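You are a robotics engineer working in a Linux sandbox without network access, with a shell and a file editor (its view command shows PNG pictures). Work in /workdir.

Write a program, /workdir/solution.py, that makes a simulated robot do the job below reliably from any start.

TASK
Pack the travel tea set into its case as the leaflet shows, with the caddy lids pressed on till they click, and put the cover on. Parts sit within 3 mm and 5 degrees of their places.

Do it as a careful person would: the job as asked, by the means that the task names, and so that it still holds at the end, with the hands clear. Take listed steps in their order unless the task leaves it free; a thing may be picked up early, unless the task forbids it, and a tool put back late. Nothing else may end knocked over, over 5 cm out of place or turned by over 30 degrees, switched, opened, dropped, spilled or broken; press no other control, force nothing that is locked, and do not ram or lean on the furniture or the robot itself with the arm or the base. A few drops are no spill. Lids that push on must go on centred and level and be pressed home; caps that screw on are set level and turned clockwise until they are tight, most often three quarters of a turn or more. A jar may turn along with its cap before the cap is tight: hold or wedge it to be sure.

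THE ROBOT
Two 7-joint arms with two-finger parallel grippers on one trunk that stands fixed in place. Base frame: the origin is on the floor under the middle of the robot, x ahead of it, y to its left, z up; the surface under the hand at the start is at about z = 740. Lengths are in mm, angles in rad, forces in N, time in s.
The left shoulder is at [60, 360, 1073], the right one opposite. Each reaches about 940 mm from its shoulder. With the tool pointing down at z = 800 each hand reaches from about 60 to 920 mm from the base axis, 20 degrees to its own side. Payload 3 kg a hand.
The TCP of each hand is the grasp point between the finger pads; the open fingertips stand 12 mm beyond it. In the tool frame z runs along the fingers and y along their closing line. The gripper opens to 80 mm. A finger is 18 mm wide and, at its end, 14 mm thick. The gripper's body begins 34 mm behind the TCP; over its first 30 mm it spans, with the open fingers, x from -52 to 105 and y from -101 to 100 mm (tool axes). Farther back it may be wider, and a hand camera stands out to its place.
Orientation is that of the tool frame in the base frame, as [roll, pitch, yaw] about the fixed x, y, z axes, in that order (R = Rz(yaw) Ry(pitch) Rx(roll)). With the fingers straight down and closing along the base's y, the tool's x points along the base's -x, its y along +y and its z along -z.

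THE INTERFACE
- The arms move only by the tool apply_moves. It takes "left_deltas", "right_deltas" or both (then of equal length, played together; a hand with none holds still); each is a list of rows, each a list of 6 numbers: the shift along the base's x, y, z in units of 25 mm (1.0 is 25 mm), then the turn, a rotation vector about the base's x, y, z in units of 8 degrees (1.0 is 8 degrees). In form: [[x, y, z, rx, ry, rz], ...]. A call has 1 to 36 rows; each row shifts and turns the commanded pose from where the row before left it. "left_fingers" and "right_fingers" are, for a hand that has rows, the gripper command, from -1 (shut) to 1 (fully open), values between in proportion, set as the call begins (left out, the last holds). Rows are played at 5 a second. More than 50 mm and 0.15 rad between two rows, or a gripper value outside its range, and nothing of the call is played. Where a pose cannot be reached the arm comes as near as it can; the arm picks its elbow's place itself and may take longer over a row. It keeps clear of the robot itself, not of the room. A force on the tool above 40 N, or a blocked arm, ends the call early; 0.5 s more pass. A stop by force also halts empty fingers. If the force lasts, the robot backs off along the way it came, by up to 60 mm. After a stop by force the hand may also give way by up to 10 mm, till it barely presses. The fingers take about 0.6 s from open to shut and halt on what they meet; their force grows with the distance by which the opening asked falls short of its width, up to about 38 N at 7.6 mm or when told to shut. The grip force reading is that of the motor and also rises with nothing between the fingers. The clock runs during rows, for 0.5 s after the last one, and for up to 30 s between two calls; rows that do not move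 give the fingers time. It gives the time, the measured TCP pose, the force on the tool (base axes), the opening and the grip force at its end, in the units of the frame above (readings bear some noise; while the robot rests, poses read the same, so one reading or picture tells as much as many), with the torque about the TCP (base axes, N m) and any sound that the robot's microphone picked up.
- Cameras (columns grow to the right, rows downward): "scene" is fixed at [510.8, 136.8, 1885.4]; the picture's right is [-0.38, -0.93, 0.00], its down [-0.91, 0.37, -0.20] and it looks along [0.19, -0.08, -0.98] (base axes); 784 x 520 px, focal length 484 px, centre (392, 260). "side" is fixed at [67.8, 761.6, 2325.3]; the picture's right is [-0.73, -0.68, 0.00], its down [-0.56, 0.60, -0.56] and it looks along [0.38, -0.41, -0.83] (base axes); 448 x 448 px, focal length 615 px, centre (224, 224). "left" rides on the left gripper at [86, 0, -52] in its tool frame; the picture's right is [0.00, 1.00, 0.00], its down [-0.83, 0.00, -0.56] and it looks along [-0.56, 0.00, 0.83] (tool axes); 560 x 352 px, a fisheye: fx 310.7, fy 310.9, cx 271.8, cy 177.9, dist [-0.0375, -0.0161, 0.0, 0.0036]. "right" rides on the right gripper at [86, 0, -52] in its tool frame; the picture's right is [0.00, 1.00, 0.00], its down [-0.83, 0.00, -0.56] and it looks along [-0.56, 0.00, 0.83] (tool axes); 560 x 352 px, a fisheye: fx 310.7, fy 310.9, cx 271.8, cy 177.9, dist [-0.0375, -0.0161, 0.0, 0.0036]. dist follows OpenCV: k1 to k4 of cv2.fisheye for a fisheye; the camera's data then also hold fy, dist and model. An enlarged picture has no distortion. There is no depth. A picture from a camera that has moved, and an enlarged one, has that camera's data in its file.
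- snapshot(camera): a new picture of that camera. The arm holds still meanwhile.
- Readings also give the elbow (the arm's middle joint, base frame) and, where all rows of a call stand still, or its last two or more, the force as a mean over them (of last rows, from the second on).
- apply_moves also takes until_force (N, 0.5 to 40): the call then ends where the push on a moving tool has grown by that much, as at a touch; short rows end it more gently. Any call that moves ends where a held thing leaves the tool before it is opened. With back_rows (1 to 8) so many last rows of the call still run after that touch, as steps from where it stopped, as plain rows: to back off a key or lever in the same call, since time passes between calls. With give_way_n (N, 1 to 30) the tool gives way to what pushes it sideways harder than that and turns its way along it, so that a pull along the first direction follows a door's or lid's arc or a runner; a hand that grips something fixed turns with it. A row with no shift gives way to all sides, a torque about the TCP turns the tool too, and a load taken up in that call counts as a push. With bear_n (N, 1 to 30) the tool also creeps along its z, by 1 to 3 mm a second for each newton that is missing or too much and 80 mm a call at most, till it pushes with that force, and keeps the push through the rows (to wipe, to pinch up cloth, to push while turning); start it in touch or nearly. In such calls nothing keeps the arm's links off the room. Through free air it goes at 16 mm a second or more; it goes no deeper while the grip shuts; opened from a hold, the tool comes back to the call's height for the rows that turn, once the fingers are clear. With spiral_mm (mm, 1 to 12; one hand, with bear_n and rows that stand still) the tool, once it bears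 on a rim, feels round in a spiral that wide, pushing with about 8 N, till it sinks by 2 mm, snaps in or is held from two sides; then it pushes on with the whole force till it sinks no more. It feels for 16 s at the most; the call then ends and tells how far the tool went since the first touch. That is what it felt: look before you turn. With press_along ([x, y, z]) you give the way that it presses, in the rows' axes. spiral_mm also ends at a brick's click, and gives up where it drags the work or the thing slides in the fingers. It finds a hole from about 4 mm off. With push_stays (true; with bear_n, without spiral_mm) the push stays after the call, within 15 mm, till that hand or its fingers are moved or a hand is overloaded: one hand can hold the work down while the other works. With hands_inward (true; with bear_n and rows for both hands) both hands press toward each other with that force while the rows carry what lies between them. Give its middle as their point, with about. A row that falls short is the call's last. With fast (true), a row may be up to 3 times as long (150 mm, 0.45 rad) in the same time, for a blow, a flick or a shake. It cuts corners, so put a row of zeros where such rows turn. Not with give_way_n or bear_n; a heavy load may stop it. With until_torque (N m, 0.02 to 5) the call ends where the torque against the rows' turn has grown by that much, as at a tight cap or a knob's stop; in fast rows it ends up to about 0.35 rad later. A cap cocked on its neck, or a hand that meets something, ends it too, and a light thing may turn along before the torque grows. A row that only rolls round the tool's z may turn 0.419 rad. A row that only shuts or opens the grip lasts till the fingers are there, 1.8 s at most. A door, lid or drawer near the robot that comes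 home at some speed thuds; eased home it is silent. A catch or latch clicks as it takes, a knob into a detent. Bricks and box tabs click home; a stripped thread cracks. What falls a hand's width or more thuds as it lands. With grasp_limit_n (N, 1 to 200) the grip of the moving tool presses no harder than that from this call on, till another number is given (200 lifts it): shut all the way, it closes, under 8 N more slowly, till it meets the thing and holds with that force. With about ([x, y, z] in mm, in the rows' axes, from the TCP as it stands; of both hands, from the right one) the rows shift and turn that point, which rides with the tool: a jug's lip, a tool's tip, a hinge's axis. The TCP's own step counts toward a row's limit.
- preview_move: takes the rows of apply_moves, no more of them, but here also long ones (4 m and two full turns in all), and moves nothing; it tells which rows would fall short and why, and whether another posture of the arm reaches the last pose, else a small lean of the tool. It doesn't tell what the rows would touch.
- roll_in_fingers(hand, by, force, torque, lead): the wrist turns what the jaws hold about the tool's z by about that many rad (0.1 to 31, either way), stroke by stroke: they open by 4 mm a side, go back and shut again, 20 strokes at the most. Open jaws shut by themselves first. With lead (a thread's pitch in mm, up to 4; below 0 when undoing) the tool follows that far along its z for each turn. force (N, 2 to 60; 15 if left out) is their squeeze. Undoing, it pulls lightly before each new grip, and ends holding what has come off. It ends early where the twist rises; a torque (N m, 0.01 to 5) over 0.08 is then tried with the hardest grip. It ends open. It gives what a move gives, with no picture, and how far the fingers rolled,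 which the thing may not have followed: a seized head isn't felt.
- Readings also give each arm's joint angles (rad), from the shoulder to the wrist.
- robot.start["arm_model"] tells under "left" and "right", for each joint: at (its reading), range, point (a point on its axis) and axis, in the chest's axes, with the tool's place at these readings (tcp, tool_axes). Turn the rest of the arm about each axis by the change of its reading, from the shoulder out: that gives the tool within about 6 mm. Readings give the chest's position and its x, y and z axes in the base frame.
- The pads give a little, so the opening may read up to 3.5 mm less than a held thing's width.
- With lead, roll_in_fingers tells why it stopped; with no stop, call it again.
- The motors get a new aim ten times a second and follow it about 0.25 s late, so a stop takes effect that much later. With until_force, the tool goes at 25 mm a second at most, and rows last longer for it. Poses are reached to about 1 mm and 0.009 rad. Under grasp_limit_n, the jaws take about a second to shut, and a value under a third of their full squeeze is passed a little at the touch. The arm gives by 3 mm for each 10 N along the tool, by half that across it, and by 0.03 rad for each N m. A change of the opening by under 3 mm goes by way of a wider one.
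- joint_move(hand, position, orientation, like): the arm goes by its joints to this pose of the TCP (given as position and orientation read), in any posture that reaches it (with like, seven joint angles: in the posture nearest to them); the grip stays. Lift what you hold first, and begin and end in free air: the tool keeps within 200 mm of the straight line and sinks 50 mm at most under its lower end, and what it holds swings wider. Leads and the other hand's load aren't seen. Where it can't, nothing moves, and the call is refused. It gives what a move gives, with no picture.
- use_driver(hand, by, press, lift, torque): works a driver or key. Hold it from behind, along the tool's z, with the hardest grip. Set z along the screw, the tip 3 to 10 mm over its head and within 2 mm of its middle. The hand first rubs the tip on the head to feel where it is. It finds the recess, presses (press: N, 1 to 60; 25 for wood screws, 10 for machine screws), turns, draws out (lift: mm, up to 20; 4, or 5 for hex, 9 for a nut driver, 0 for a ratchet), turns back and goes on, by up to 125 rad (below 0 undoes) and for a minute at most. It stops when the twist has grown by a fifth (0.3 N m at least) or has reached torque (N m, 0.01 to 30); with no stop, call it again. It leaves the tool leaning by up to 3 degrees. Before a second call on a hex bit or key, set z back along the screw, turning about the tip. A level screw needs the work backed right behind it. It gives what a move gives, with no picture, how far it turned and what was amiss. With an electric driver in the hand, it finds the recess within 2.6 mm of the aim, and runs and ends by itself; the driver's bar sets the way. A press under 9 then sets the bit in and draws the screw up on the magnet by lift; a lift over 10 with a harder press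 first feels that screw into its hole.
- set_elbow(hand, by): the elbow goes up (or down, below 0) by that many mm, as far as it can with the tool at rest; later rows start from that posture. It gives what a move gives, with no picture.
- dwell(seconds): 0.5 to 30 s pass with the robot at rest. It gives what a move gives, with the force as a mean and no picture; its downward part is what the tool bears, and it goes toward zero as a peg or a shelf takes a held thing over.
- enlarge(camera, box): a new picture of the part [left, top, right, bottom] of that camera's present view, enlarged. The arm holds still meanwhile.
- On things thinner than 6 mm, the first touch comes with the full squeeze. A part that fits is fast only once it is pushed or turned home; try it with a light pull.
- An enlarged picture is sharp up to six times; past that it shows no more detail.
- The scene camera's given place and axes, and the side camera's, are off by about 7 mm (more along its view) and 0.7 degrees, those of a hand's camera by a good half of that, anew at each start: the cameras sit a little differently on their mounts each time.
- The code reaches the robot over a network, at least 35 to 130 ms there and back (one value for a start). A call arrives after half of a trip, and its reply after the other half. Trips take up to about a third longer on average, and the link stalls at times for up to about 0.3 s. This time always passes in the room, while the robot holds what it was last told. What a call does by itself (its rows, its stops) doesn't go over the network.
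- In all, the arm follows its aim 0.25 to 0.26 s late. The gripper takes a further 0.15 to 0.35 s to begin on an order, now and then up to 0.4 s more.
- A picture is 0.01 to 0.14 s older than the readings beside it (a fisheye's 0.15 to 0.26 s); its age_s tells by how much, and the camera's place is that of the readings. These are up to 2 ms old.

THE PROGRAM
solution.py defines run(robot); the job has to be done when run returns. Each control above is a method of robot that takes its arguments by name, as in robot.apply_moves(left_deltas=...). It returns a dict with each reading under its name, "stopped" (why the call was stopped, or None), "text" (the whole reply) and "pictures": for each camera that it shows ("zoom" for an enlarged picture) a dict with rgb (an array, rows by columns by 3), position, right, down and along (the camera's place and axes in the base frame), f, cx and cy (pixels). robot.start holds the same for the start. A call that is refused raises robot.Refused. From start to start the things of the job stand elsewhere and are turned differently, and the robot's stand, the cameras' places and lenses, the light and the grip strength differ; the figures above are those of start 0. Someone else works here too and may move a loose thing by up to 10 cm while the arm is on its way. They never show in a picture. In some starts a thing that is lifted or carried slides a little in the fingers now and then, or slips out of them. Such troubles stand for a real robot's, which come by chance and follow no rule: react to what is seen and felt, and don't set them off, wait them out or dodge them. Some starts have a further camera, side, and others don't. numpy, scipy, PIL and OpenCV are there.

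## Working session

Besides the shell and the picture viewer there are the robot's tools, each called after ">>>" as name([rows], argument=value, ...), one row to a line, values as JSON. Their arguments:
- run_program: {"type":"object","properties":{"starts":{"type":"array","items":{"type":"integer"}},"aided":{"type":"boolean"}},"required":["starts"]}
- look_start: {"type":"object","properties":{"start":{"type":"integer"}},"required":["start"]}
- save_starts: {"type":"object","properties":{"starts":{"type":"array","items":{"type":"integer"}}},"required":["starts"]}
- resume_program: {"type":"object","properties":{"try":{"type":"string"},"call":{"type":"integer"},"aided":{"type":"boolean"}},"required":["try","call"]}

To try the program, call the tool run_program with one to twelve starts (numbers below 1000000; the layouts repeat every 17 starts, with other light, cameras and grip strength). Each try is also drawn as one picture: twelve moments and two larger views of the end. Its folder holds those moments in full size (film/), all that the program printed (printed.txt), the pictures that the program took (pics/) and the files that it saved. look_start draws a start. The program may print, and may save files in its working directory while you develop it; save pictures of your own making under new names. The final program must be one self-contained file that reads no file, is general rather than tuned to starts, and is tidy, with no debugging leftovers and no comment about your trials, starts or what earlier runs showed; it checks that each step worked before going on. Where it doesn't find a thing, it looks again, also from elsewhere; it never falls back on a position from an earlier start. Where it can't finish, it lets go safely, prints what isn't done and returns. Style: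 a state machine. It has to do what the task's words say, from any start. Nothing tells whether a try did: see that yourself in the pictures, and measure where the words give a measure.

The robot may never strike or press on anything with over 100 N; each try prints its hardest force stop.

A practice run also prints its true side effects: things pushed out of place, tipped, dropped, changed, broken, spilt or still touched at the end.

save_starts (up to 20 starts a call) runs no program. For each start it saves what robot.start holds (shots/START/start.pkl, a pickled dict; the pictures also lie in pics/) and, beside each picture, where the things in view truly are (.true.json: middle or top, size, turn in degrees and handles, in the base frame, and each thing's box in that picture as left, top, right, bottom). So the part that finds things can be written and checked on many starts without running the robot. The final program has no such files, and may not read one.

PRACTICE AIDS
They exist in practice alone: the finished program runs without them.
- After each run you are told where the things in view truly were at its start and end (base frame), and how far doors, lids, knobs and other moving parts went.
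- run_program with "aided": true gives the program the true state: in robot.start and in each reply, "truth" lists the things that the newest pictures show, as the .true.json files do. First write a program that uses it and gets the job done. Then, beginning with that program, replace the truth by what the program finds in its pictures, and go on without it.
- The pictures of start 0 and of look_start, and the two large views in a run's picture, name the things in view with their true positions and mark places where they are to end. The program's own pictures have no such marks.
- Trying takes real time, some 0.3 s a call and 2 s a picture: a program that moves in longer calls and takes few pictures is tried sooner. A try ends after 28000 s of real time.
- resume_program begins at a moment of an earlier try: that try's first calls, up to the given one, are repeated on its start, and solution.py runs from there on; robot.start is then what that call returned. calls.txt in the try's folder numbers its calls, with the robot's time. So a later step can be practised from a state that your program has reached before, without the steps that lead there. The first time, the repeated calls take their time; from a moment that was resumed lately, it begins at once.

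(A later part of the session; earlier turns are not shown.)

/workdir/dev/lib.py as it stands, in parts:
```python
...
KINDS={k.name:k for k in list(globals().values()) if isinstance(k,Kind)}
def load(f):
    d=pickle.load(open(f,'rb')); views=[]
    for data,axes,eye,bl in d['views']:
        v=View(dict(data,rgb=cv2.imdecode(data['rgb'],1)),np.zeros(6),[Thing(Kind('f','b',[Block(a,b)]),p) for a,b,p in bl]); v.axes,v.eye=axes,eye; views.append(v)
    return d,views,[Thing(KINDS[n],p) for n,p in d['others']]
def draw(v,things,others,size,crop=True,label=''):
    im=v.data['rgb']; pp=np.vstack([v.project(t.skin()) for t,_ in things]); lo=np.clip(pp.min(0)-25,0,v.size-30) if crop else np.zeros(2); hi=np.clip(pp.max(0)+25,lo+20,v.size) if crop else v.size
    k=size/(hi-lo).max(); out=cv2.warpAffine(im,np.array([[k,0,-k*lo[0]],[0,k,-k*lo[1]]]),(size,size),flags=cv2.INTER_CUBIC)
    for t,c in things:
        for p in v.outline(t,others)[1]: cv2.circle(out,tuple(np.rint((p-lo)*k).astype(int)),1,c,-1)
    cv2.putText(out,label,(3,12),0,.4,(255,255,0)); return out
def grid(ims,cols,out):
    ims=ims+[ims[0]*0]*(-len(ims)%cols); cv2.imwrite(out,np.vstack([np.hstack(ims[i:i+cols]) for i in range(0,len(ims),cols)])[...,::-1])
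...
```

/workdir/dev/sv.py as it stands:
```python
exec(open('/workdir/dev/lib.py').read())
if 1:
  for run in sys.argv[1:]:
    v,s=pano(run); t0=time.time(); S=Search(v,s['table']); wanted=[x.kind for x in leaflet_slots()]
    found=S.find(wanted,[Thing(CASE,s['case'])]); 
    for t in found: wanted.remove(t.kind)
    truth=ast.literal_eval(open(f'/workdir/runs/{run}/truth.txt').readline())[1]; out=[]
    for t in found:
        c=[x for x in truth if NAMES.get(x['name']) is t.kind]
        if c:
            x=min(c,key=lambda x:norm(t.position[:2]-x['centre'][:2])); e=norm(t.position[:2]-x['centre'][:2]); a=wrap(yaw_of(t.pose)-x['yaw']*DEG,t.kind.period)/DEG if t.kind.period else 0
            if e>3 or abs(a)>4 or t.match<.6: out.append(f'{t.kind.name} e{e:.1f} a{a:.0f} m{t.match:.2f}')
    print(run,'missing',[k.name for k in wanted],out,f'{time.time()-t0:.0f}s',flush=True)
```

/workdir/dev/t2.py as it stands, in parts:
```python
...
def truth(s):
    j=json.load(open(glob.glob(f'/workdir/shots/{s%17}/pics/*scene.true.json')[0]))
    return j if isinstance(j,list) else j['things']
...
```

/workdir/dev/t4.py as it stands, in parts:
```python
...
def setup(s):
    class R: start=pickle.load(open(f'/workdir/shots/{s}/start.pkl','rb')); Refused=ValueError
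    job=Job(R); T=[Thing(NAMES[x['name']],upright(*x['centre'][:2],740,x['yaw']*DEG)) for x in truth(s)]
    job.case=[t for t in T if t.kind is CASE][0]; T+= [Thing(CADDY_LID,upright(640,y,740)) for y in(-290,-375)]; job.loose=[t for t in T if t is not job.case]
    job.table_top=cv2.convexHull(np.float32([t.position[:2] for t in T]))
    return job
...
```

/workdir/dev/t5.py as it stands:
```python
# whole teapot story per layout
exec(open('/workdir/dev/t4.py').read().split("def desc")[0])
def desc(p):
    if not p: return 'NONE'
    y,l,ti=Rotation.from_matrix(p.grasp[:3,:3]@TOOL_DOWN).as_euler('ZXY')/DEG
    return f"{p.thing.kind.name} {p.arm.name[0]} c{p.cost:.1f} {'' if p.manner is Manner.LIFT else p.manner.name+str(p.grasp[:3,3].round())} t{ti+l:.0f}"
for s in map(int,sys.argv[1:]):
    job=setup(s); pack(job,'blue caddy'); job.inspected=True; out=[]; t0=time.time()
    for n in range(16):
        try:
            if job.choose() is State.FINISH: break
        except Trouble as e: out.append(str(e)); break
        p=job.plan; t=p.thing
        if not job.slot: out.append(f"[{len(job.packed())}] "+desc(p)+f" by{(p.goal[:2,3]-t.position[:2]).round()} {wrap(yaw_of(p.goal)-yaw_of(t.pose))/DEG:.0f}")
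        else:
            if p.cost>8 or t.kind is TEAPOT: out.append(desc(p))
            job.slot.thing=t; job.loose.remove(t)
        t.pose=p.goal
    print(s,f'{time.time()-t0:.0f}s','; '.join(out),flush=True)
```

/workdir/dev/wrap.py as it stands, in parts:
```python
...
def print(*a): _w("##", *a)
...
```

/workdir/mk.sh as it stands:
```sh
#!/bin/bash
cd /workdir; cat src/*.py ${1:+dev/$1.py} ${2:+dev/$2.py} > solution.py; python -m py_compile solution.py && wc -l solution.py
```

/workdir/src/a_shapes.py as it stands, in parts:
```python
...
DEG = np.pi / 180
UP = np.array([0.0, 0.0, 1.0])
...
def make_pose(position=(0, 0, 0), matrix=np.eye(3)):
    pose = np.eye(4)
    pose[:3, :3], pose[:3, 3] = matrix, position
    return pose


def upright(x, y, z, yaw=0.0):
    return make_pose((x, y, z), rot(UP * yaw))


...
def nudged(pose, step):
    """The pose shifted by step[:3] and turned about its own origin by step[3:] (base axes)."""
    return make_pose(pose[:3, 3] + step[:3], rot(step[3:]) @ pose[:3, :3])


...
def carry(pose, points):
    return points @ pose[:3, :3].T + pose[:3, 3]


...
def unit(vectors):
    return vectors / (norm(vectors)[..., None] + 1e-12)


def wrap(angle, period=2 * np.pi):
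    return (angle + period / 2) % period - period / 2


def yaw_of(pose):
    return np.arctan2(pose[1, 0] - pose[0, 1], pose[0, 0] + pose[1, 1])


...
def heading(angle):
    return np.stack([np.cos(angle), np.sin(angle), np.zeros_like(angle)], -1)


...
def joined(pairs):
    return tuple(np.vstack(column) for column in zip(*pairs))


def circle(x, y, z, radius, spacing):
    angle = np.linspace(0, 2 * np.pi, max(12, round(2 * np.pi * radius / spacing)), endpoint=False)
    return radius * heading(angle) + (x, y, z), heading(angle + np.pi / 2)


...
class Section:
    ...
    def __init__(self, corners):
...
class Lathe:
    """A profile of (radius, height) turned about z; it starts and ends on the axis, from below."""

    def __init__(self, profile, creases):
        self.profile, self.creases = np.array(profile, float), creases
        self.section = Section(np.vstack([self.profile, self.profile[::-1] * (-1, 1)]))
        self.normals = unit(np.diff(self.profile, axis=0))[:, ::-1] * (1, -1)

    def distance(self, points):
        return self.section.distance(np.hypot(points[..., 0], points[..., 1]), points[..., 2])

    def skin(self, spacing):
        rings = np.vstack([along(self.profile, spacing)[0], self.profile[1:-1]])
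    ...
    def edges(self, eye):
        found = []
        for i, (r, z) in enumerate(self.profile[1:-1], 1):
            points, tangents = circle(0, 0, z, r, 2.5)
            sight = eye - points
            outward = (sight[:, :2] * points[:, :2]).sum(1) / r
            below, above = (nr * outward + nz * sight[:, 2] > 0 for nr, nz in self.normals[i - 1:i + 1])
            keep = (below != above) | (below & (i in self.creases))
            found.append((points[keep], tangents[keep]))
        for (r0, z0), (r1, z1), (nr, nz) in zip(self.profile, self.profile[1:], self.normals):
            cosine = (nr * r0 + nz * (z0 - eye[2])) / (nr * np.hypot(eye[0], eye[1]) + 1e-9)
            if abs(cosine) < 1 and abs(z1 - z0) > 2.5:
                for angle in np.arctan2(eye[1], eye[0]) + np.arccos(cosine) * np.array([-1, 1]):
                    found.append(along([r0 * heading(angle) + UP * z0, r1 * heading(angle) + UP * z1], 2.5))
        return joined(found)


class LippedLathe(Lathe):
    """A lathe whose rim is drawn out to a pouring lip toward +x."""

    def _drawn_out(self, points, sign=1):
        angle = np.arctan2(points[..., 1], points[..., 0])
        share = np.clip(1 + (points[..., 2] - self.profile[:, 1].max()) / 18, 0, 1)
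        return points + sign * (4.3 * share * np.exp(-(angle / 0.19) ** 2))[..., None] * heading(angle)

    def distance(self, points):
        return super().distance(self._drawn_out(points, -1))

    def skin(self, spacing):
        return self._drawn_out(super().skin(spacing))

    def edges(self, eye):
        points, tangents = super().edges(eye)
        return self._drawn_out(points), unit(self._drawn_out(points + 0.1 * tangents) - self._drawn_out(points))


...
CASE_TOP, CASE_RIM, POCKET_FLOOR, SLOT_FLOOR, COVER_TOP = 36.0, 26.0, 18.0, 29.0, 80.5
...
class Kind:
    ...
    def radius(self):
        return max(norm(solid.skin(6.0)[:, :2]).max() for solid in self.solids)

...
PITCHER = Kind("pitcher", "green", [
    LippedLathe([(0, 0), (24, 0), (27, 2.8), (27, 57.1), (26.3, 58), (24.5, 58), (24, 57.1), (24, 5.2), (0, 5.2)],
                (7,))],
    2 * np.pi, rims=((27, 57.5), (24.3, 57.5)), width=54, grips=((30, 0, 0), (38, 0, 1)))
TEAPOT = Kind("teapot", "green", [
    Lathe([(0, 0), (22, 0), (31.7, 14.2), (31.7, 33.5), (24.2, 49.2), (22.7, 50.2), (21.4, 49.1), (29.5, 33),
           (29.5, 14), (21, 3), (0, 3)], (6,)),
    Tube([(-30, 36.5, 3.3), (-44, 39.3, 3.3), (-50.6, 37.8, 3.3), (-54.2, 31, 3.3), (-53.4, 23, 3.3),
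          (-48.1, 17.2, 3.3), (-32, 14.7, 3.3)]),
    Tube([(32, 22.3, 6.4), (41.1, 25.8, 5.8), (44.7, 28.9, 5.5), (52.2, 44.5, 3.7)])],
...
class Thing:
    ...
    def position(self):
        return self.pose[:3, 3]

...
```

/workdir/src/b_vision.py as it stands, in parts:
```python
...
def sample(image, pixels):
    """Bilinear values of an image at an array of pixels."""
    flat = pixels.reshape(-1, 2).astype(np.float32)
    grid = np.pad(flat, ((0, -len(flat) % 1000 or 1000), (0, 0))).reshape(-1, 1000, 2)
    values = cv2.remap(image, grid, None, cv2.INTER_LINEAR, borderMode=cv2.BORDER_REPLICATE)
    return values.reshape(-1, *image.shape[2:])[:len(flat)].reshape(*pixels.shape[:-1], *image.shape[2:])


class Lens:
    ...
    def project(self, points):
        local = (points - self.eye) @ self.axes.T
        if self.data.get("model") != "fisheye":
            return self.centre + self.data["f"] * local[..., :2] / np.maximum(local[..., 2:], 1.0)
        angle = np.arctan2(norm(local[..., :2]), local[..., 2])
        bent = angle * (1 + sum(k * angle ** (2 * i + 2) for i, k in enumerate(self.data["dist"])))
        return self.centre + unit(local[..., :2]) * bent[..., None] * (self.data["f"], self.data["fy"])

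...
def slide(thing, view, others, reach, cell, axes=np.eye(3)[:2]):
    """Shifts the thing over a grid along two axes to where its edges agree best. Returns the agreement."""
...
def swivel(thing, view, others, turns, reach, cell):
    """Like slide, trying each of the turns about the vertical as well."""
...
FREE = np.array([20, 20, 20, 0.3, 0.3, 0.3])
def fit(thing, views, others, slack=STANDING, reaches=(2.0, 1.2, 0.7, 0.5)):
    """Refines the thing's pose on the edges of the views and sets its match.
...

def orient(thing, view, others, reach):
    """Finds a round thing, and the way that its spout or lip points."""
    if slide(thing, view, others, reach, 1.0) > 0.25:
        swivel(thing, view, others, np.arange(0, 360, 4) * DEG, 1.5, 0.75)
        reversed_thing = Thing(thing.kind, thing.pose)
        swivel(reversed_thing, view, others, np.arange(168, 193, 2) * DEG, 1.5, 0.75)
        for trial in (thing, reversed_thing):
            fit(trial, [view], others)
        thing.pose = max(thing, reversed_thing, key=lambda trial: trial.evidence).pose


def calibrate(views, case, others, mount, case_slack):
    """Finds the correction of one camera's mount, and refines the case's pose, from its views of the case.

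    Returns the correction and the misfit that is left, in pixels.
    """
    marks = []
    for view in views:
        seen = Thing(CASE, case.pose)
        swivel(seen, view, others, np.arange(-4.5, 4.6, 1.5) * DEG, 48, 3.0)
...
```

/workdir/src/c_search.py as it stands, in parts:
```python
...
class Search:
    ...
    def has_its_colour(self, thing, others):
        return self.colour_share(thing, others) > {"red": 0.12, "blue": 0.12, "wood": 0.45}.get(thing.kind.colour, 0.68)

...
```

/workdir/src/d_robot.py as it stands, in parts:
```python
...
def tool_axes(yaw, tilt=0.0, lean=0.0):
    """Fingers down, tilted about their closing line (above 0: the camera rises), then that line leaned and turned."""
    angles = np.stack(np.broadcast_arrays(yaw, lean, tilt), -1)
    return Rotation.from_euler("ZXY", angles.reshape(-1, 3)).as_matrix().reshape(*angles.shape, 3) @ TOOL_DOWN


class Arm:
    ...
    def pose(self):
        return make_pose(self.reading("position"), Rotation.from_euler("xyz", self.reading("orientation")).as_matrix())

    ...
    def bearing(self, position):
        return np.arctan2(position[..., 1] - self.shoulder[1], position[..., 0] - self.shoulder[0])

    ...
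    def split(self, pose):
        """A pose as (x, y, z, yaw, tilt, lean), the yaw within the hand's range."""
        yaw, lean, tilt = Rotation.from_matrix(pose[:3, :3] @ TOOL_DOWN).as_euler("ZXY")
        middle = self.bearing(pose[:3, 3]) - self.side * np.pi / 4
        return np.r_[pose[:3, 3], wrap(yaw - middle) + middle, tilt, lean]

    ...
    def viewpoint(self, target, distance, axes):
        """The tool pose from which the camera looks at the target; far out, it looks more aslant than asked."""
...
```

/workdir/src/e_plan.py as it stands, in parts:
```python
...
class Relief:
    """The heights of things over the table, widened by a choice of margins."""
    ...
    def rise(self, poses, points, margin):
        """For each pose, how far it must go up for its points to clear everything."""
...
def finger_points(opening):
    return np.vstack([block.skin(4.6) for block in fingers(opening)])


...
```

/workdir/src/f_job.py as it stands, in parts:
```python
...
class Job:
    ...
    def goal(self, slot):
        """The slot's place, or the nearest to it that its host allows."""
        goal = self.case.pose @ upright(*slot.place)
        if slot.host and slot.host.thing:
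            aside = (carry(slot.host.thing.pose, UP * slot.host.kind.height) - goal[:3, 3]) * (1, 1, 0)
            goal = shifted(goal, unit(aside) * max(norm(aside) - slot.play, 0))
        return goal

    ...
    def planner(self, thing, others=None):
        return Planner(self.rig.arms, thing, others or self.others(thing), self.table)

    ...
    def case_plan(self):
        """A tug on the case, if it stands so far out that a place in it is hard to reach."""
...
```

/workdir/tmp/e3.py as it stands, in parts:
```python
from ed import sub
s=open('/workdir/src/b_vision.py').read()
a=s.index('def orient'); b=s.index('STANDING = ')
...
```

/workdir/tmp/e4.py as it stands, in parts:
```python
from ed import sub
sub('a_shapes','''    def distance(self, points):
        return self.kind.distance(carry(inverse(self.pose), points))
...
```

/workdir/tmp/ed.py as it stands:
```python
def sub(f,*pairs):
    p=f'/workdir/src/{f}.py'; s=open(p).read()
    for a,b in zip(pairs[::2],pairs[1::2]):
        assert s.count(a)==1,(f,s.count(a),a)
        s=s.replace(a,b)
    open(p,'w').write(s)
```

View /workdir/tmp/a.png

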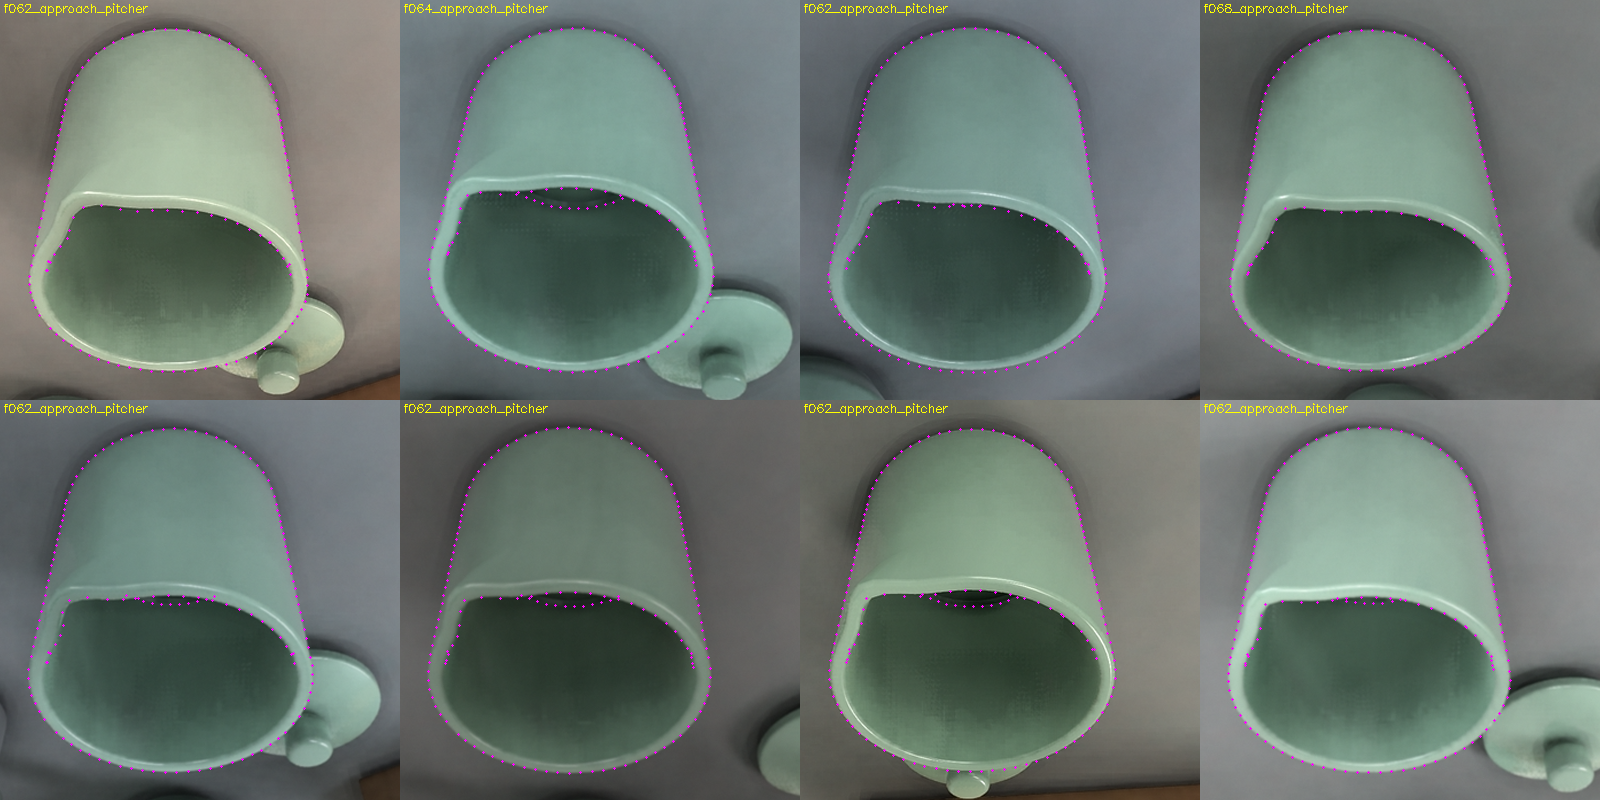

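```bash
cd /workdir && for s in 19 20 21 22 23 26 27 28; do echo -n "$s: "; grep -E 'f[0-9]+_approach' runs/017_start$s/log.txt | sed -E 's/.*free\[ *([^ ]+) +([^ ]+) +([^] ]+) *\].*/\3/' | tr '\n' ' '; echo; done
cat > tmp/x.py <<'E'
exec(open('/workdir/dev/lib.py').read())
D=[]
for s in (19,20,21,22,23,26,27,28):
    f=sorted(glob.glob(f'runs/017_start{s}/*approach_pitcher.pkl'))[0]; d,(v,),others=load(f); n=v.data['call']
    T=[ast.literal_eval(l) for l in open(f'runs/017_start{s}/truth.txt')]
    y=[x for c,t in T if c<=n+1 for x in t if x['name']=='tea pitcher'][-1]['yaw']
    t=Thing(PITCHER,d['after']); fit(t,[v],others,FREE,(3,2,1.2,.7,.5)); print(s,y,round(yaw_of(d['after'])/DEG,1),round(yaw_of(t.pose)/DEG,1),round(t.match,2)); D.append((v,t.pose))
ims=[]
for v,P in D:
    a=np.arange(-60,60.1,.25)*DEG; r=np.arange(18,36,.06); pts=r[::-1,None,None]*heading(a)+UP*57.5
    im=sample(v.smooth,v.project(carry(P,pts))).astype(np.uint8)
    for rr in (24,27):
        for x in a[::8]: cv2.circle(im,(int((x/DEG+60)*4),int((36-rr-4.3*np.exp(-(x/.19)**2))/.06)),1,(255,0,255),-1)
    ims.append(im)
grid(ims,3,'tmp/a.png')
E
python tmp/x.py
```

```text
19: -0.5 0.3 0.1 0.3 0.1 0.2 0.2 0. -0.1 -0.1 -0. -0.4 -1.3 0.1 -0.4 -1.2 -1.4 -0.3 -1.2 -1.2 -1.2 
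20: -0.3 0.3 0.4 0.5 0.4 0.1 0.1   f040_approach_blue_caddy c175 ok=False m0.63 at[ 730.1 -344.7  740.4] yaw0.00 lean0.0 moved[0. 0. 0.] [0. 0. 0.] -0.4 -0.3 -0.2 -0.2 -0.6 -1.4 -0.9 -0.1 -0.9 -0.1 -0. 
21: -0.3 0.6 0.2 -0.4 0.2 0.3 0.1 -0.8 -0.8 -0.8 -0.7 -1. -1.1 -1.5 -0.6 -1.8 -0.6 0.1 
22: -0. 0.1 0.5 -0.2 0.3 0.3 0.1 0.7 -0.1 0.1 -0. -0. -0.1 -1.4 -0.6 -0.1 
23: -0.8 0.5 0.4 0.7 0.3 0.3 0.1 -0.1 -0.5 -0.3 -0.1 -0.2 -0.8 -0.1 -0.6 0.1 0.4 
26: -0.5 0.4 0.5 0.3 0.5 0.4 0.3 0.1 -0.3 0.1 -0.1 -0.1 -1.1 0.5 -0.4 0.2 0.4 
27: -0.2 0.5 0.2 0.3 0.1 -0. 0.3 -0.2 -0.1 0.3 -0.4 -0.4 -0.2 -0.9 0.2 -0.4 -0.2 0.4 
28: -0.3 0.6 0.5 0.1 0.7 0.4 0.5 -0.2 -0.2 -0.2 -0.2 -0.3 -1.5 -0.1 -1.7 -0.7 
19 -95.0 -95.8 -96.2 0.91
20 -107.0 -106.1 -105.9 0.85
21 -95.0 -95.5 -96.2 0.91
22 -111.0 -112.7 -112.0 0.94
23 -93.0 -95.1 -94.7 0.88
26 -104.0 -103.2 -103.0 0.83
27 -61.0 -60.3 -60.1 0.88
28 -115.0 -115.0 -115.0 0.89
```

View /workdir/tmp/a.png

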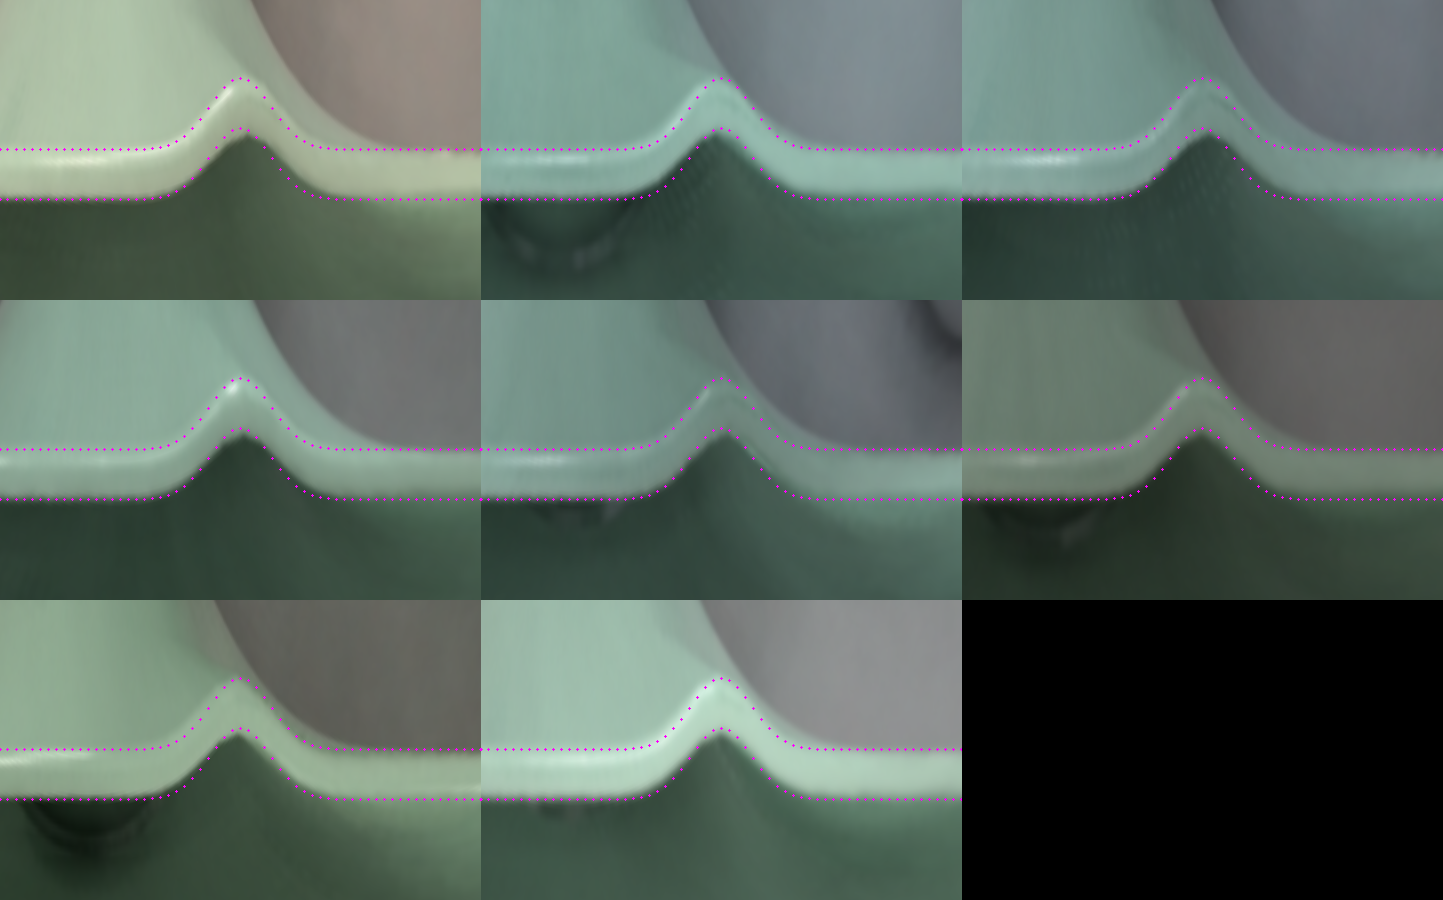

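```bash
cd /workdir && cat > tmp/e5.py <<'E'
from ed import sub
s=open('/workdir/src/b_vision.py').read()
a=s.index('def orient'); b=s.index('def calibrate(')
s=s[:a]+'''def orient(thing, view, others, reach):
    """Finds a round thing, and the way that its spout or lip points."""
    if slide(thing, view, others, reach, 1.0) < 0.25:
        return
    slack, first = np.array([20, 20, 2, 1e-5, 1e-5, 0.3]), Thing(thing.kind, thing.pose)
    fit(first, [view], others, slack)
    swivel(first, view, others, np.arange(0, 360, 3) * DEG, 0, 1.2)
    second = Thing(thing.kind, first.pose)
    swivel(second, view, others, np.arange(168, 193, 3) * DEG, 0, 1.2)
    for trial in (first, second):
        fit(trial, [view], others, slack)
    best = max(first, second, key=lambda trial: trial.evidence)
    thing.pose = make_pose(thing.position, best.pose[:3, :3])


'''+s[b:]
open('/workdir/src/b_vision.py','w').write(s)
sub('a_shapes','sign * (4.3 * share','sign * (4.1 * share',
'''from below."""

''','''from below."""
    SPACING = 2.5

''','circle(0, 0, z, r, 2.5)','circle(0, 0, z, r, self.SPACING)',
'''toward +x."""

''','''toward +x."""
    SPACING = 1.2

''')
E
cd tmp && python e5.py && cd .. && cat > tmp/x.py <<'E'
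exec(open('/workdir/dev/lib.py').read())
for f in sorted(glob.glob('runs/01[347]_*/*approach_teapot.pkl')+glob.glob('runs/01[347]_*/*approach_pitcher.pkl')):
    d,(v,),others=load(f)
    if not d['ok']: continue
    t=Thing(KINDS[d['kind']],nudged(d['after'],np.r_[3,-2,0,0,0,2.])); orient(t,v,others,8); m=fit(t,[v],others)
    print(f[9:16],d['kind'][:3],round(yaw_of(d['after'])/DEG,1),round(wrap(yaw_of(t.pose)-yaw_of(d['after']))/DEG,1),round(m,2),end=' | ')
E
(python dev/sv.py 017_start{18,19,20,21,22,23,25,26,27,28} > tmp/o1.txt & python tmp/x.py; wait; echo; cat tmp/o1.txt)
```

```text
start0/ pit -97.2 0.2 0.87 | start0/ tea -46.8 -0.0 0.88 | start0/ tea -95.7 -0.2 0.75 | start19 pit -95.8 0.6 0.76 | start19 tea 95.5 -172.2 0.85 | start19 tea 95.6 -172.4 0.88 | start19 tea 95.5 0.0 0.76 | start19 tea -82.0 5.3 0.8 | start19 tea 95.4 -172.2 0.85 | start19 tea 95.4 -172.2 0.86 | start19 tea 95.4 -172.2 0.87 | start20 pit -106.1 -0.1 0.6 | start20 tea -55.0 1.5 0.81 | start20 tea -104.4 -0.3 0.86 | start21 pit -95.5 -1.1 0.51 | start21 tea -71.8 -0.6 0.82 | start21 tea -71.5 -0.4 0.87 | start22 pit -112.7 0.5 0.93 | start22 tea -72.2 0.0 0.91 | start23 pit -95.1 0.9 0.88 | start23 tea -94.5 -0.5 0.82 | start26 pit -103.2 0.6 0.82 | start26 tea -101.6 0.1 0.74 | start27 pit -60.3 1.0 0.85 | start27 tea -69.1 -0.2 0.89 | start27 tea -94.2 -0.3 0.95 | start28 pit -115.0 -1.7 0.88 | start28 tea -103.2 0.1 0.83 | start28 tea -110.6 -0.4 0.82 | 
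017_start18 missing [] ['scoop e3.9 a-0 m0.65'] 18s
017_start19 missing [] [] 20s
017_start20 missing [] [] 19s
017_start21 missing [] ['strainer e3.0 a0 m0.80', 'cup e3.1 a0 m0.78'] 19s
017_start22 missing [] [] 16s
017_start23 missing [] [] 19s
017_start25 missing [] [] 18s
017_start26 missing [] [] 14s
017_start27 missing [] [] 15s
017_start28 missing [] [] 15s
```

```bash
cd /workdir && cat > tmp/e6.py <<'E'
from ed import sub
sub('a_shapes','''    @property
    def evidence(self):
        """The edges that were found, less a price for those that were missed."""
        return self.edges_seen * (self.match - 0.35)

''','',
'''        return joined([((middle + sign * radius * unit(side))[keep], tangents[keep]) for sign in (-1, 1)])
''','''        flanks = [((middle + sign * radius * unit(side))[keep], tangents[keep]) for sign in (-1, 1)]
        axes = np.array([np.cross((0, 1, 0), tangents[-1]), (0, 1, 0), tangents[-1]])
        mouth, run = circle(0, 0, 0, radius[-1, 0], 2.0)
        return joined(flanks + [(self.knots[-1, :3] + mouth @ axes, run @ axes)] * self.has_mouth)
''',
'''    def __init__(self, knots):
        self.knots = np.array([(x, 0, z, r) for x, z, r in knots], float)
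''','''    def __init__(self, knots, has_mouth=False):
        self.knots, self.has_mouth = np.array([(x, 0, z, r) for x, z, r in knots], float), has_mouth
''','(52.2, 44.5, 3.7)])],','(53.3, 46.8, 3.5)], True)],')
sub('b_vision','''    most = max(trial.match for trial in trials)
    thing.pose = max(trials, key=lambda trial: trial.edges_seen * (trial.match - 0.4 * most)).pose
''','''    thing.pose = likeliest(trials).pose
''','''def swivel(''','''def likeliest(trials):
    """The trial with the most edges found, less a price for those missed."""
    price = 0.7 * max(trial.match for trial in trials)
    return max(trials, key=lambda trial: trial.edges_seen * (trial.match - price))


def swivel(''','''    best = max(first, second, key=lambda trial: trial.evidence)
    thing.pose = make_pose(thing.position, best.pose[:3, :3])
''','''    thing.pose = make_pose(thing.position, likeliest([first, second]).pose[:3, :3])
''')
sub('c_search','''        """Fits a guess. Returns the evidence for it."""''','''        """Fits a guess. Returns the evidence for it: the edges found, less a price for those missed."""''',
'''        return thing.evidence * (thing.match > 0.42 and self.has_its_colour(thing, others))''','''        weight = 0.5 if thing.kind is PITCHER else 1.0
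        return weight * thing.edges_seen * (thing.match - 0.4) * self.has_its_colour(thing, others)''')
E
cd tmp && python e6.py && cd .. && cat > tmp/y.py <<'E'
exec(open('/workdir/dev/lib.py').read())
ims=[]
for s,i in ((19,0),(20,0),(21,0),(21,-1),(22,0),(23,0),(26,0),(27,0)):
    d,(v,),others=load(sorted(glob.glob(f'runs/017_start{s}/*approach_teapot.pkl'))[i]); t=Thing(TEAPOT,d['after']); orient(t,v,others,8); fit(t,[v],others,FREE)
    ims.append(draw(v,[(t,(255,0,255))],others,400))
grid(ims,4,'tmp/a.png')
E
python tmp/y.py
```

```text
(no output)
```

View /workdir/tmp/a.png

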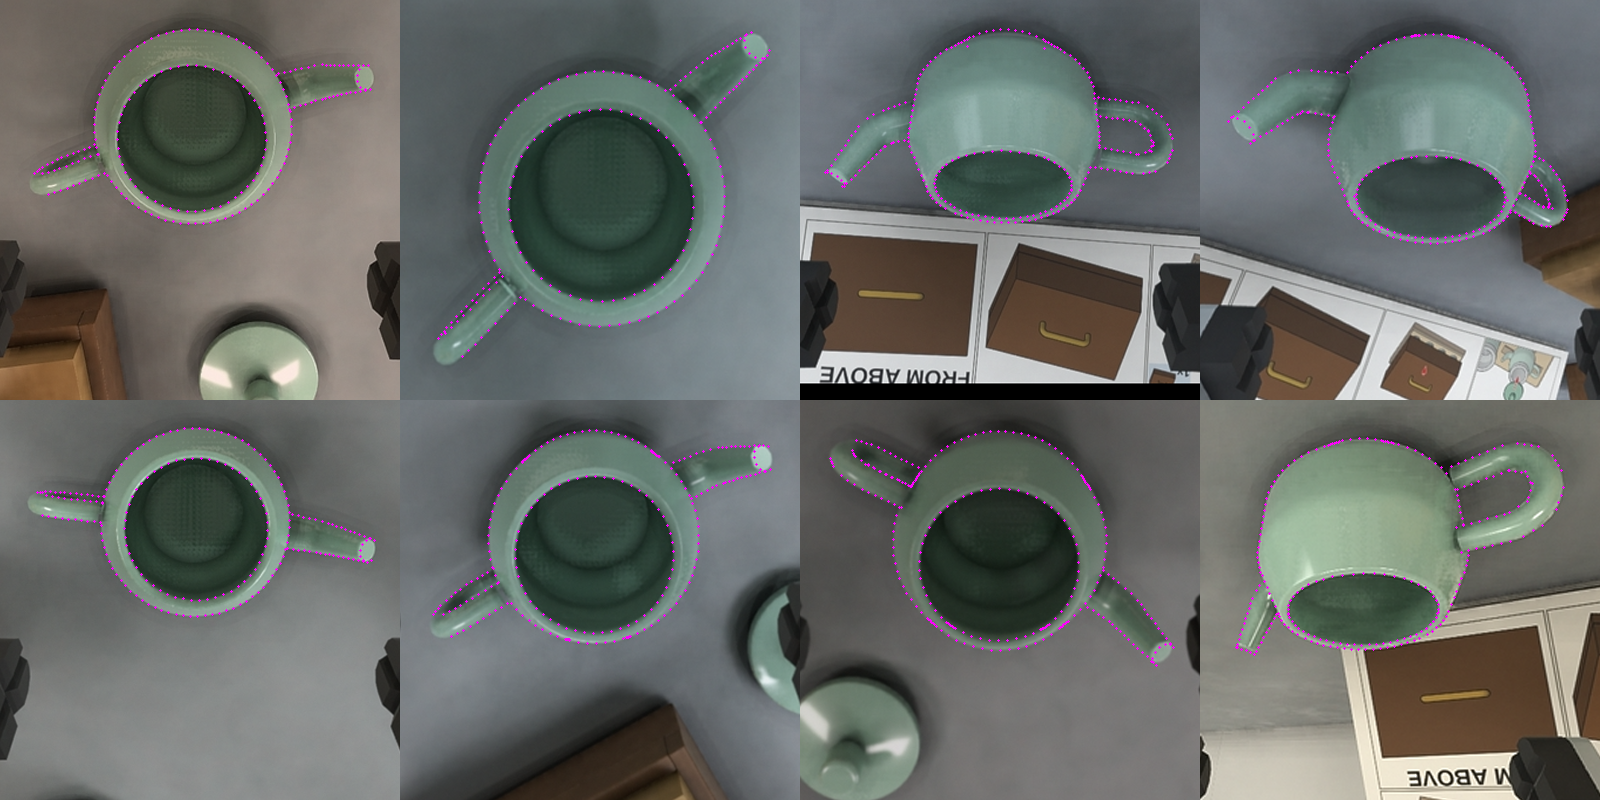

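```bash
cd /workdir && cat > tmp/e7.py <<'E'
from ed import sub
sub('a_shapes','    SPACING = 2.5\n','','circle(0, 0, z, r, self.SPACING)','circle(0, 0, z, r, 2.5)','    SPACING = 1.2\n','')
sub('c_search','''        weight = 0.5 if thing.kind is PITCHER else 1.0
        return weight * thing''','''        return thing''')
E
cd tmp && python e7.py && cd .. && (python dev/sv.py 017_start{18,19,20,21,22,23,25,26,27,28} > tmp/o1.txt & python tmp/x.py; wait; echo; cat tmp/o1.txt)
cat > tmp/y.py <<'E'
exec(open('/workdir/dev/t5.py').read().split("for s in map")[0])
for s,c in ((0,(863,-67,-80)),(7,(860,-71,-82)),(4,(885,-60,-100)),(1,(835,-60,-90))):
    job=setup(s); job.case.pose=upright(c[0],c[1],740,c[2]*DEG); t0=time.time(); p=job.case_plan(); print(s,desc(p),p and (p.goal[:3,3],yaw_of(p.goal)/DEG),round(time.time()-t0))
    for arm in job.rig.arms:
        out=[]
        for turn,tilt,lean,aside,distance in ((-40, -8, 0, 0, 280), (10, 0, -22, -110, 270), (10, 0, 22, 110, 270),(90, 0, 14 * arm.side, 0, 260), (160, 18, 0, 0, 230)):
            axes = tool_axes(arm.bearing(job.case.position) - arm.side * turn * DEG, tilt * DEG, lean * DEG)
            P = arm.viewpoint(job.case.position + UP * CASE_TOP + aside * axes[:, 1] * (1, 1, 0), distance, axes)
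            out.append(None if P is None else np.r_[P[:3,3],arm.split(P)[3:]/DEG].round().astype(int).tolist())
        print('  ',out)
E
python tmp/y.py
```

```text
start0/ pit -97.2 0.2 0.84 | start0/ tea -46.8 -0.0 0.89 | start0/ tea -95.7 -0.3 0.76 | start19 pit -95.8 0.6 0.76 | start19 tea 95.5 -172.2 0.83 | start19 tea 95.6 -172.4 0.85 | start19 tea 95.5 -172.3 0.84 | start19 tea -82.0 -103.1 0.73 | start19 tea 95.4 -172.2 0.83 | start19 tea 95.4 -172.2 0.84 | start19 tea 95.4 -172.2 0.84 | start20 pit -106.1 0.4 0.66 | start20 tea -55.0 1.5 0.77 | start20 tea -104.4 -0.3 0.84 | start21 pit -95.5 0.9 0.56 | start21 tea -71.8 -0.6 0.78 | start21 tea -71.5 -0.4 0.85 | start22 pit -112.7 0.4 0.94 | start22 tea -72.2 0.0 0.87 | start23 pit -95.1 0.9 0.89 | start23 tea -94.5 -0.5 0.8 | start26 pit -103.2 0.6 0.83 | start26 tea -101.6 0.1 0.72 | start27 pit -60.3 0.6 0.82 | start27 tea -69.1 -0.2 0.87 | start27 tea -94.2 -0.3 0.93 | start28 pit -115.0 0.7 0.87 | start28 tea -103.2 0.1 0.81 | start28 tea -110.6 -0.3 0.78 | 
017_start18 missing [] ['scoop e3.9 a-0 m0.65'] 19s
017_start19 missing [] ['pitcher e0.7 a-23 m0.63'] 18s
017_start20 missing [] [] 18s
017_start21 missing [] ['strainer e3.0 a0 m0.80', 'cup e3.1 a0 m0.78'] 16s
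017_start22 missing [] [] 14s
017_start23 missing [] [] 15s
017_start25 missing [] [] 14s
017_start26 missing [] [] 18s
017_start27 missing [] [] 16s
017_start28 missing [] [] 17s
0 case l c9.3 TUG[  1. -58.  43.] t38 (array([793., -67., 740.]), np.float64(-80.0)) 0
   [[749, -76, 932, 12, -14, -5], [762, -38, 918, -43, -13, -21], [805, 15, 914, -33, -13, 25], [837, 15, 927, -118, 0, 22], [835, -53, 917, -188, 29, 4]]
   [[773, -34, 944, -20, -8, 0], [825, -133, 935, 30, 0, -22], [777, -72, 930, 32, -4, 22], [847, -137, 934, 110, 0, -14], [852, -70, 920, 180, 22, -1]]
7 case l c8.6 TUG[  1. -58.  43.] t38 (array([790., -71., 740.]), np.float64(-82.0)) 0
   [[746, -80, 932, 11, -14, -5], [759, -42, 918, -43, -13, -21], [812, 8, 922, -35, -8, 24], [835, 11, 927, -118, 0, 22], [832, -57, 917, -189, 29, 4]]
   [[770, -38, 944, -20, -8, 0], [822, -137, 935, 30, 0, -22], [774, -76, 930, 31, -4, 22], [843, -141, 934, 110, 0, -14], [849, -74, 920, 180, 22, -1]]
4 case r c9.3 TUG[  1. -58.  43.] t38 (array([775., -60., 740.]), np.float64(-100.0)) 0
   [[772, -71, 932, 13, -14, -5], [775, -28, 912, -43, -17, -20], [826, 21, 914, -32, -13, 25], [849, 26, 922, -117, 0, 26], [848, -42, 915, -188, 33, 5]]
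   [[795, -27, 944, -20, -8, 0], [836, -128, 929, 28, -4, -23], [790, -70, 925, 33, -9, 21], [858, -134, 931, 110, 0, -18], [865, -67, 919, 180, 26, -3]]
1 NONE None 7
   [[731, -74, 938, 11, -11, -3], [742, -36, 925, -42, -9, -21], [797, 15, 929, -37, -4, 23], [819, 17, 931, -118, 0, 18], [816, -50, 919, -189, 26, 3]]
   [[744, -29, 944, -19, -8, 0], [798, -126, 935, 31, 0, -22], [759, -62, 935, 31, 0, 22], [820, -130, 934, 111, 0, -14], [834, -60, 921, 181, 18, 0]]
```

```bash
cd /workdir && sed -i 's/price = 0.7 \* max/price = 0.55 * max/' src/b_vision.py && python tmp/x.py; cat > tmp/y.py <<'E'
exec(open('/workdir/dev/t5.py').read().split("for s in map")[0])
job=setup(1); job.case.pose=upright(835,-60,740,-90*DEG); P=job.planner(job.case,job.loose)
print(P.usable.astype(int).T); 
for a in job.rig.arms: print(P.picks[a][0].T.round(1))
own=Relief([job.case],640)
for m in (0,1,2,3): print(m,own.rise(job.case.pose@P.grasps,finger_points(P.opening+4),m)[:,0].round(1))
print([(t.kind.name,t.position[:2].round()) for t in job.loose])
E
python tmp/y.py
```

```text
start0/ pit -97.2 0.2 0.84 | start0/ tea -46.8 -0.0 0.89 | start0/ tea -95.7 -0.3 0.76 | start19 pit -95.8 0.6 0.76 | start19 tea 95.5 -172.2 0.83 | start19 tea 95.6 -172.4 0.85 | start19 tea 95.5 -172.3 0.84 | start19 tea -82.0 5.3 0.79 | start19 tea 95.4 -172.2 0.83 | start19 tea 95.4 -172.2 0.84 | start19 tea 95.4 -172.2 0.84 | start20 pit -106.1 0.4 0.66 | start20 tea -55.0 1.5 0.77 | start20 tea -104.4 -0.3 0.84 | start21 pit -95.5 0.9 0.56 | start21 tea -71.8 -0.6 0.78 | start21 tea -71.5 -0.4 0.85 | start22 pit -112.7 0.4 0.94 | start22 tea -72.2 0.0 0.87 | start23 pit -95.1 0.9 0.89 | start23 tea -94.5 -0.5 0.8 | start26 pit -103.2 0.6 0.83 | start26 tea -101.6 0.1 0.72 | start27 pit -60.3 0.6 0.82 | start27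 tea -69.1 -0.2 0.87 | start27 tea -94.2 -0.3 0.93 | start28 pit -115.0 0.7 0.87 | start28 tea -103.2 0.1 0.81 | start28 tea -110.6 -0.3 0.78 | [[0 0 0 0 0 0 0 0 0 0 0 0 0 0 0 0 0 0 0 0 0 0 1 1]
 [0 0 0 0 0 0 0 0 0 0 0 0 0 0 0 0 0 0 0 0 0 0 1 1]]
[[inf inf inf inf inf inf inf inf inf inf inf inf inf inf inf inf inf inf inf inf inf inf inf inf]
 [inf inf inf inf inf inf inf inf inf inf inf inf inf inf inf inf inf inf inf inf inf inf 1.5 2.1]]
[[inf inf inf inf inf inf inf inf inf inf inf inf inf inf inf inf inf inf inf inf inf inf inf inf]
 [inf inf inf inf inf inf inf inf inf inf inf inf inf inf inf inf inf inf inf inf inf inf 2.9 inf]]
0 [ -6.   -6.   -7.1  -6.   -6.   -6.   -6.   -6.   -6.   -6.   -6.   -5.3 -10.  -10.  -11.1 -10.  -10.  -10.  -10.  -10.  -10.  -10.  -10.   -9.3]
1 [  4.1   5.8  -5.2  -6.   -6.   -6.   -5.2   5.8   4.1   2.5   0.9  -0.3   0.1   1.8  -9.2 -10.  -10.  -10.   -9.2   1.8   0.1  -1.5  -3.1  -4.3]
2 [  4.1   5.8   7.6  -5.7  -6.   -5.7   7.6   5.8   4.1   2.5   0.9  -0.3   0.1   1.8   3.6  -9.7 -10.   -9.7   3.6   1.8   0.1  -1.5  -3.1  -4.3]
3 [ 4.1  5.8  7.6  9.5 12.   9.5  7.6  5.8  4.1  2.5  1.4  2.3  0.1  1.8  3.6  5.5  8.   5.5  3.6  1.8  0.1 -1.5 -2.6 -1.7]
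[('teapot', array([ 919., -213.])), ('infuser', array([ 903., -364.])), ('teapot lid', array([ 825., -264.])), ('pitcher', array([ 821., -372.])), ('strainer', array([ 884., -478.])), ('cup', array([635., 171.])), ('cup', array([663., 257.])), ('cup', array([643., 348.])), ('cup', array([753., 157.])), ('cup', array([759., 231.])), ('cup', array([761., 363.])), ('red caddy', array([ 743., -265.])), ('blue caddy', array([ 719., -330.])), ('scoop', array([ 732., -446.])), ('cover', array([918., 298.])), ('caddy lid', array([ 640., -290.])), ('caddy lid', array([ 640., -375.]))]
```

```bash
cd /workdir && cat > tmp/e8.py <<'E'
from ed import sub
sub('a_shapes','''            width=24, tugs=((24, 0, 0), (28, 0, 2)), across=True, squeeze=30.0, hold=(1, -56, 0, np.pi / 2))''',
'''            width=25, tugs=((24, 0, 0), (28, 0, 2)), spread=15.0, across=True, squeeze=30.0,
            hold=(1, -56, 0, np.pi / 2))''')
E
cd tmp && python e8.py && cd .. && cat > tmp/y.py <<'E'
exec(open('/workdir/dev/t5.py').read().split("for s in map")[0])
for s,c in ((0,(863,-67,-80)),(7,(860,-71,-82)),(4,(885,-60,-100)),(1,(835,-60,-90)),(2,(707,-53,-100)),(5,(850,-70,-76))):
    job=setup(s); c0=job.case.position.copy(); job.case.pose=upright(c[0],c[1],740,c[2]*DEG); t0=time.time(); p=job.case_plan(); print(s,c0,desc(p),p and (p.goal[:3,3],yaw_of(p.goal)/DEG,p.arm.split(p.goal@p.grasp)[3:]/DEG,p.opening),round(time.time()-t0))
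E
python tmp/y.py; ./mk.sh wrap
```

```text
0 [787. -55. 740.] case r c0.7 TUG[  1. -56.  37.] t-8 (array([793., -67., 740.]), np.float64(-80.0), array([10., -8.,  0.]), np.float64(49.0)) 0
7 [774. -58. 740.] case r c0.7 TUG[  1. -56.  37.] t-8 (array([790., -71., 740.]), np.float64(-82.0), array([ 8., -8.,  0.]), np.float64(49.0)) 0
4 [785. -56. 740.] case r c2.1 TUG[  1. -57.  38.] t-20 (array([775., -60., 740.]), np.float64(-100.0), array([-10., -20.,  -0.]), np.float64(49.0)) 1
1 [741. -70. 740.] NONE None 103
2 [770. -52. 740.] NONE None 0
5 [771. -59. 740.] case r c0.5 TUG[  1. -56.  37.] t-8 (array([800., -60., 740.]), np.float64(-70.00000000000001), array([20., -8.,  0.]), np.float64(49.0)) 0
1880 solution.py
```

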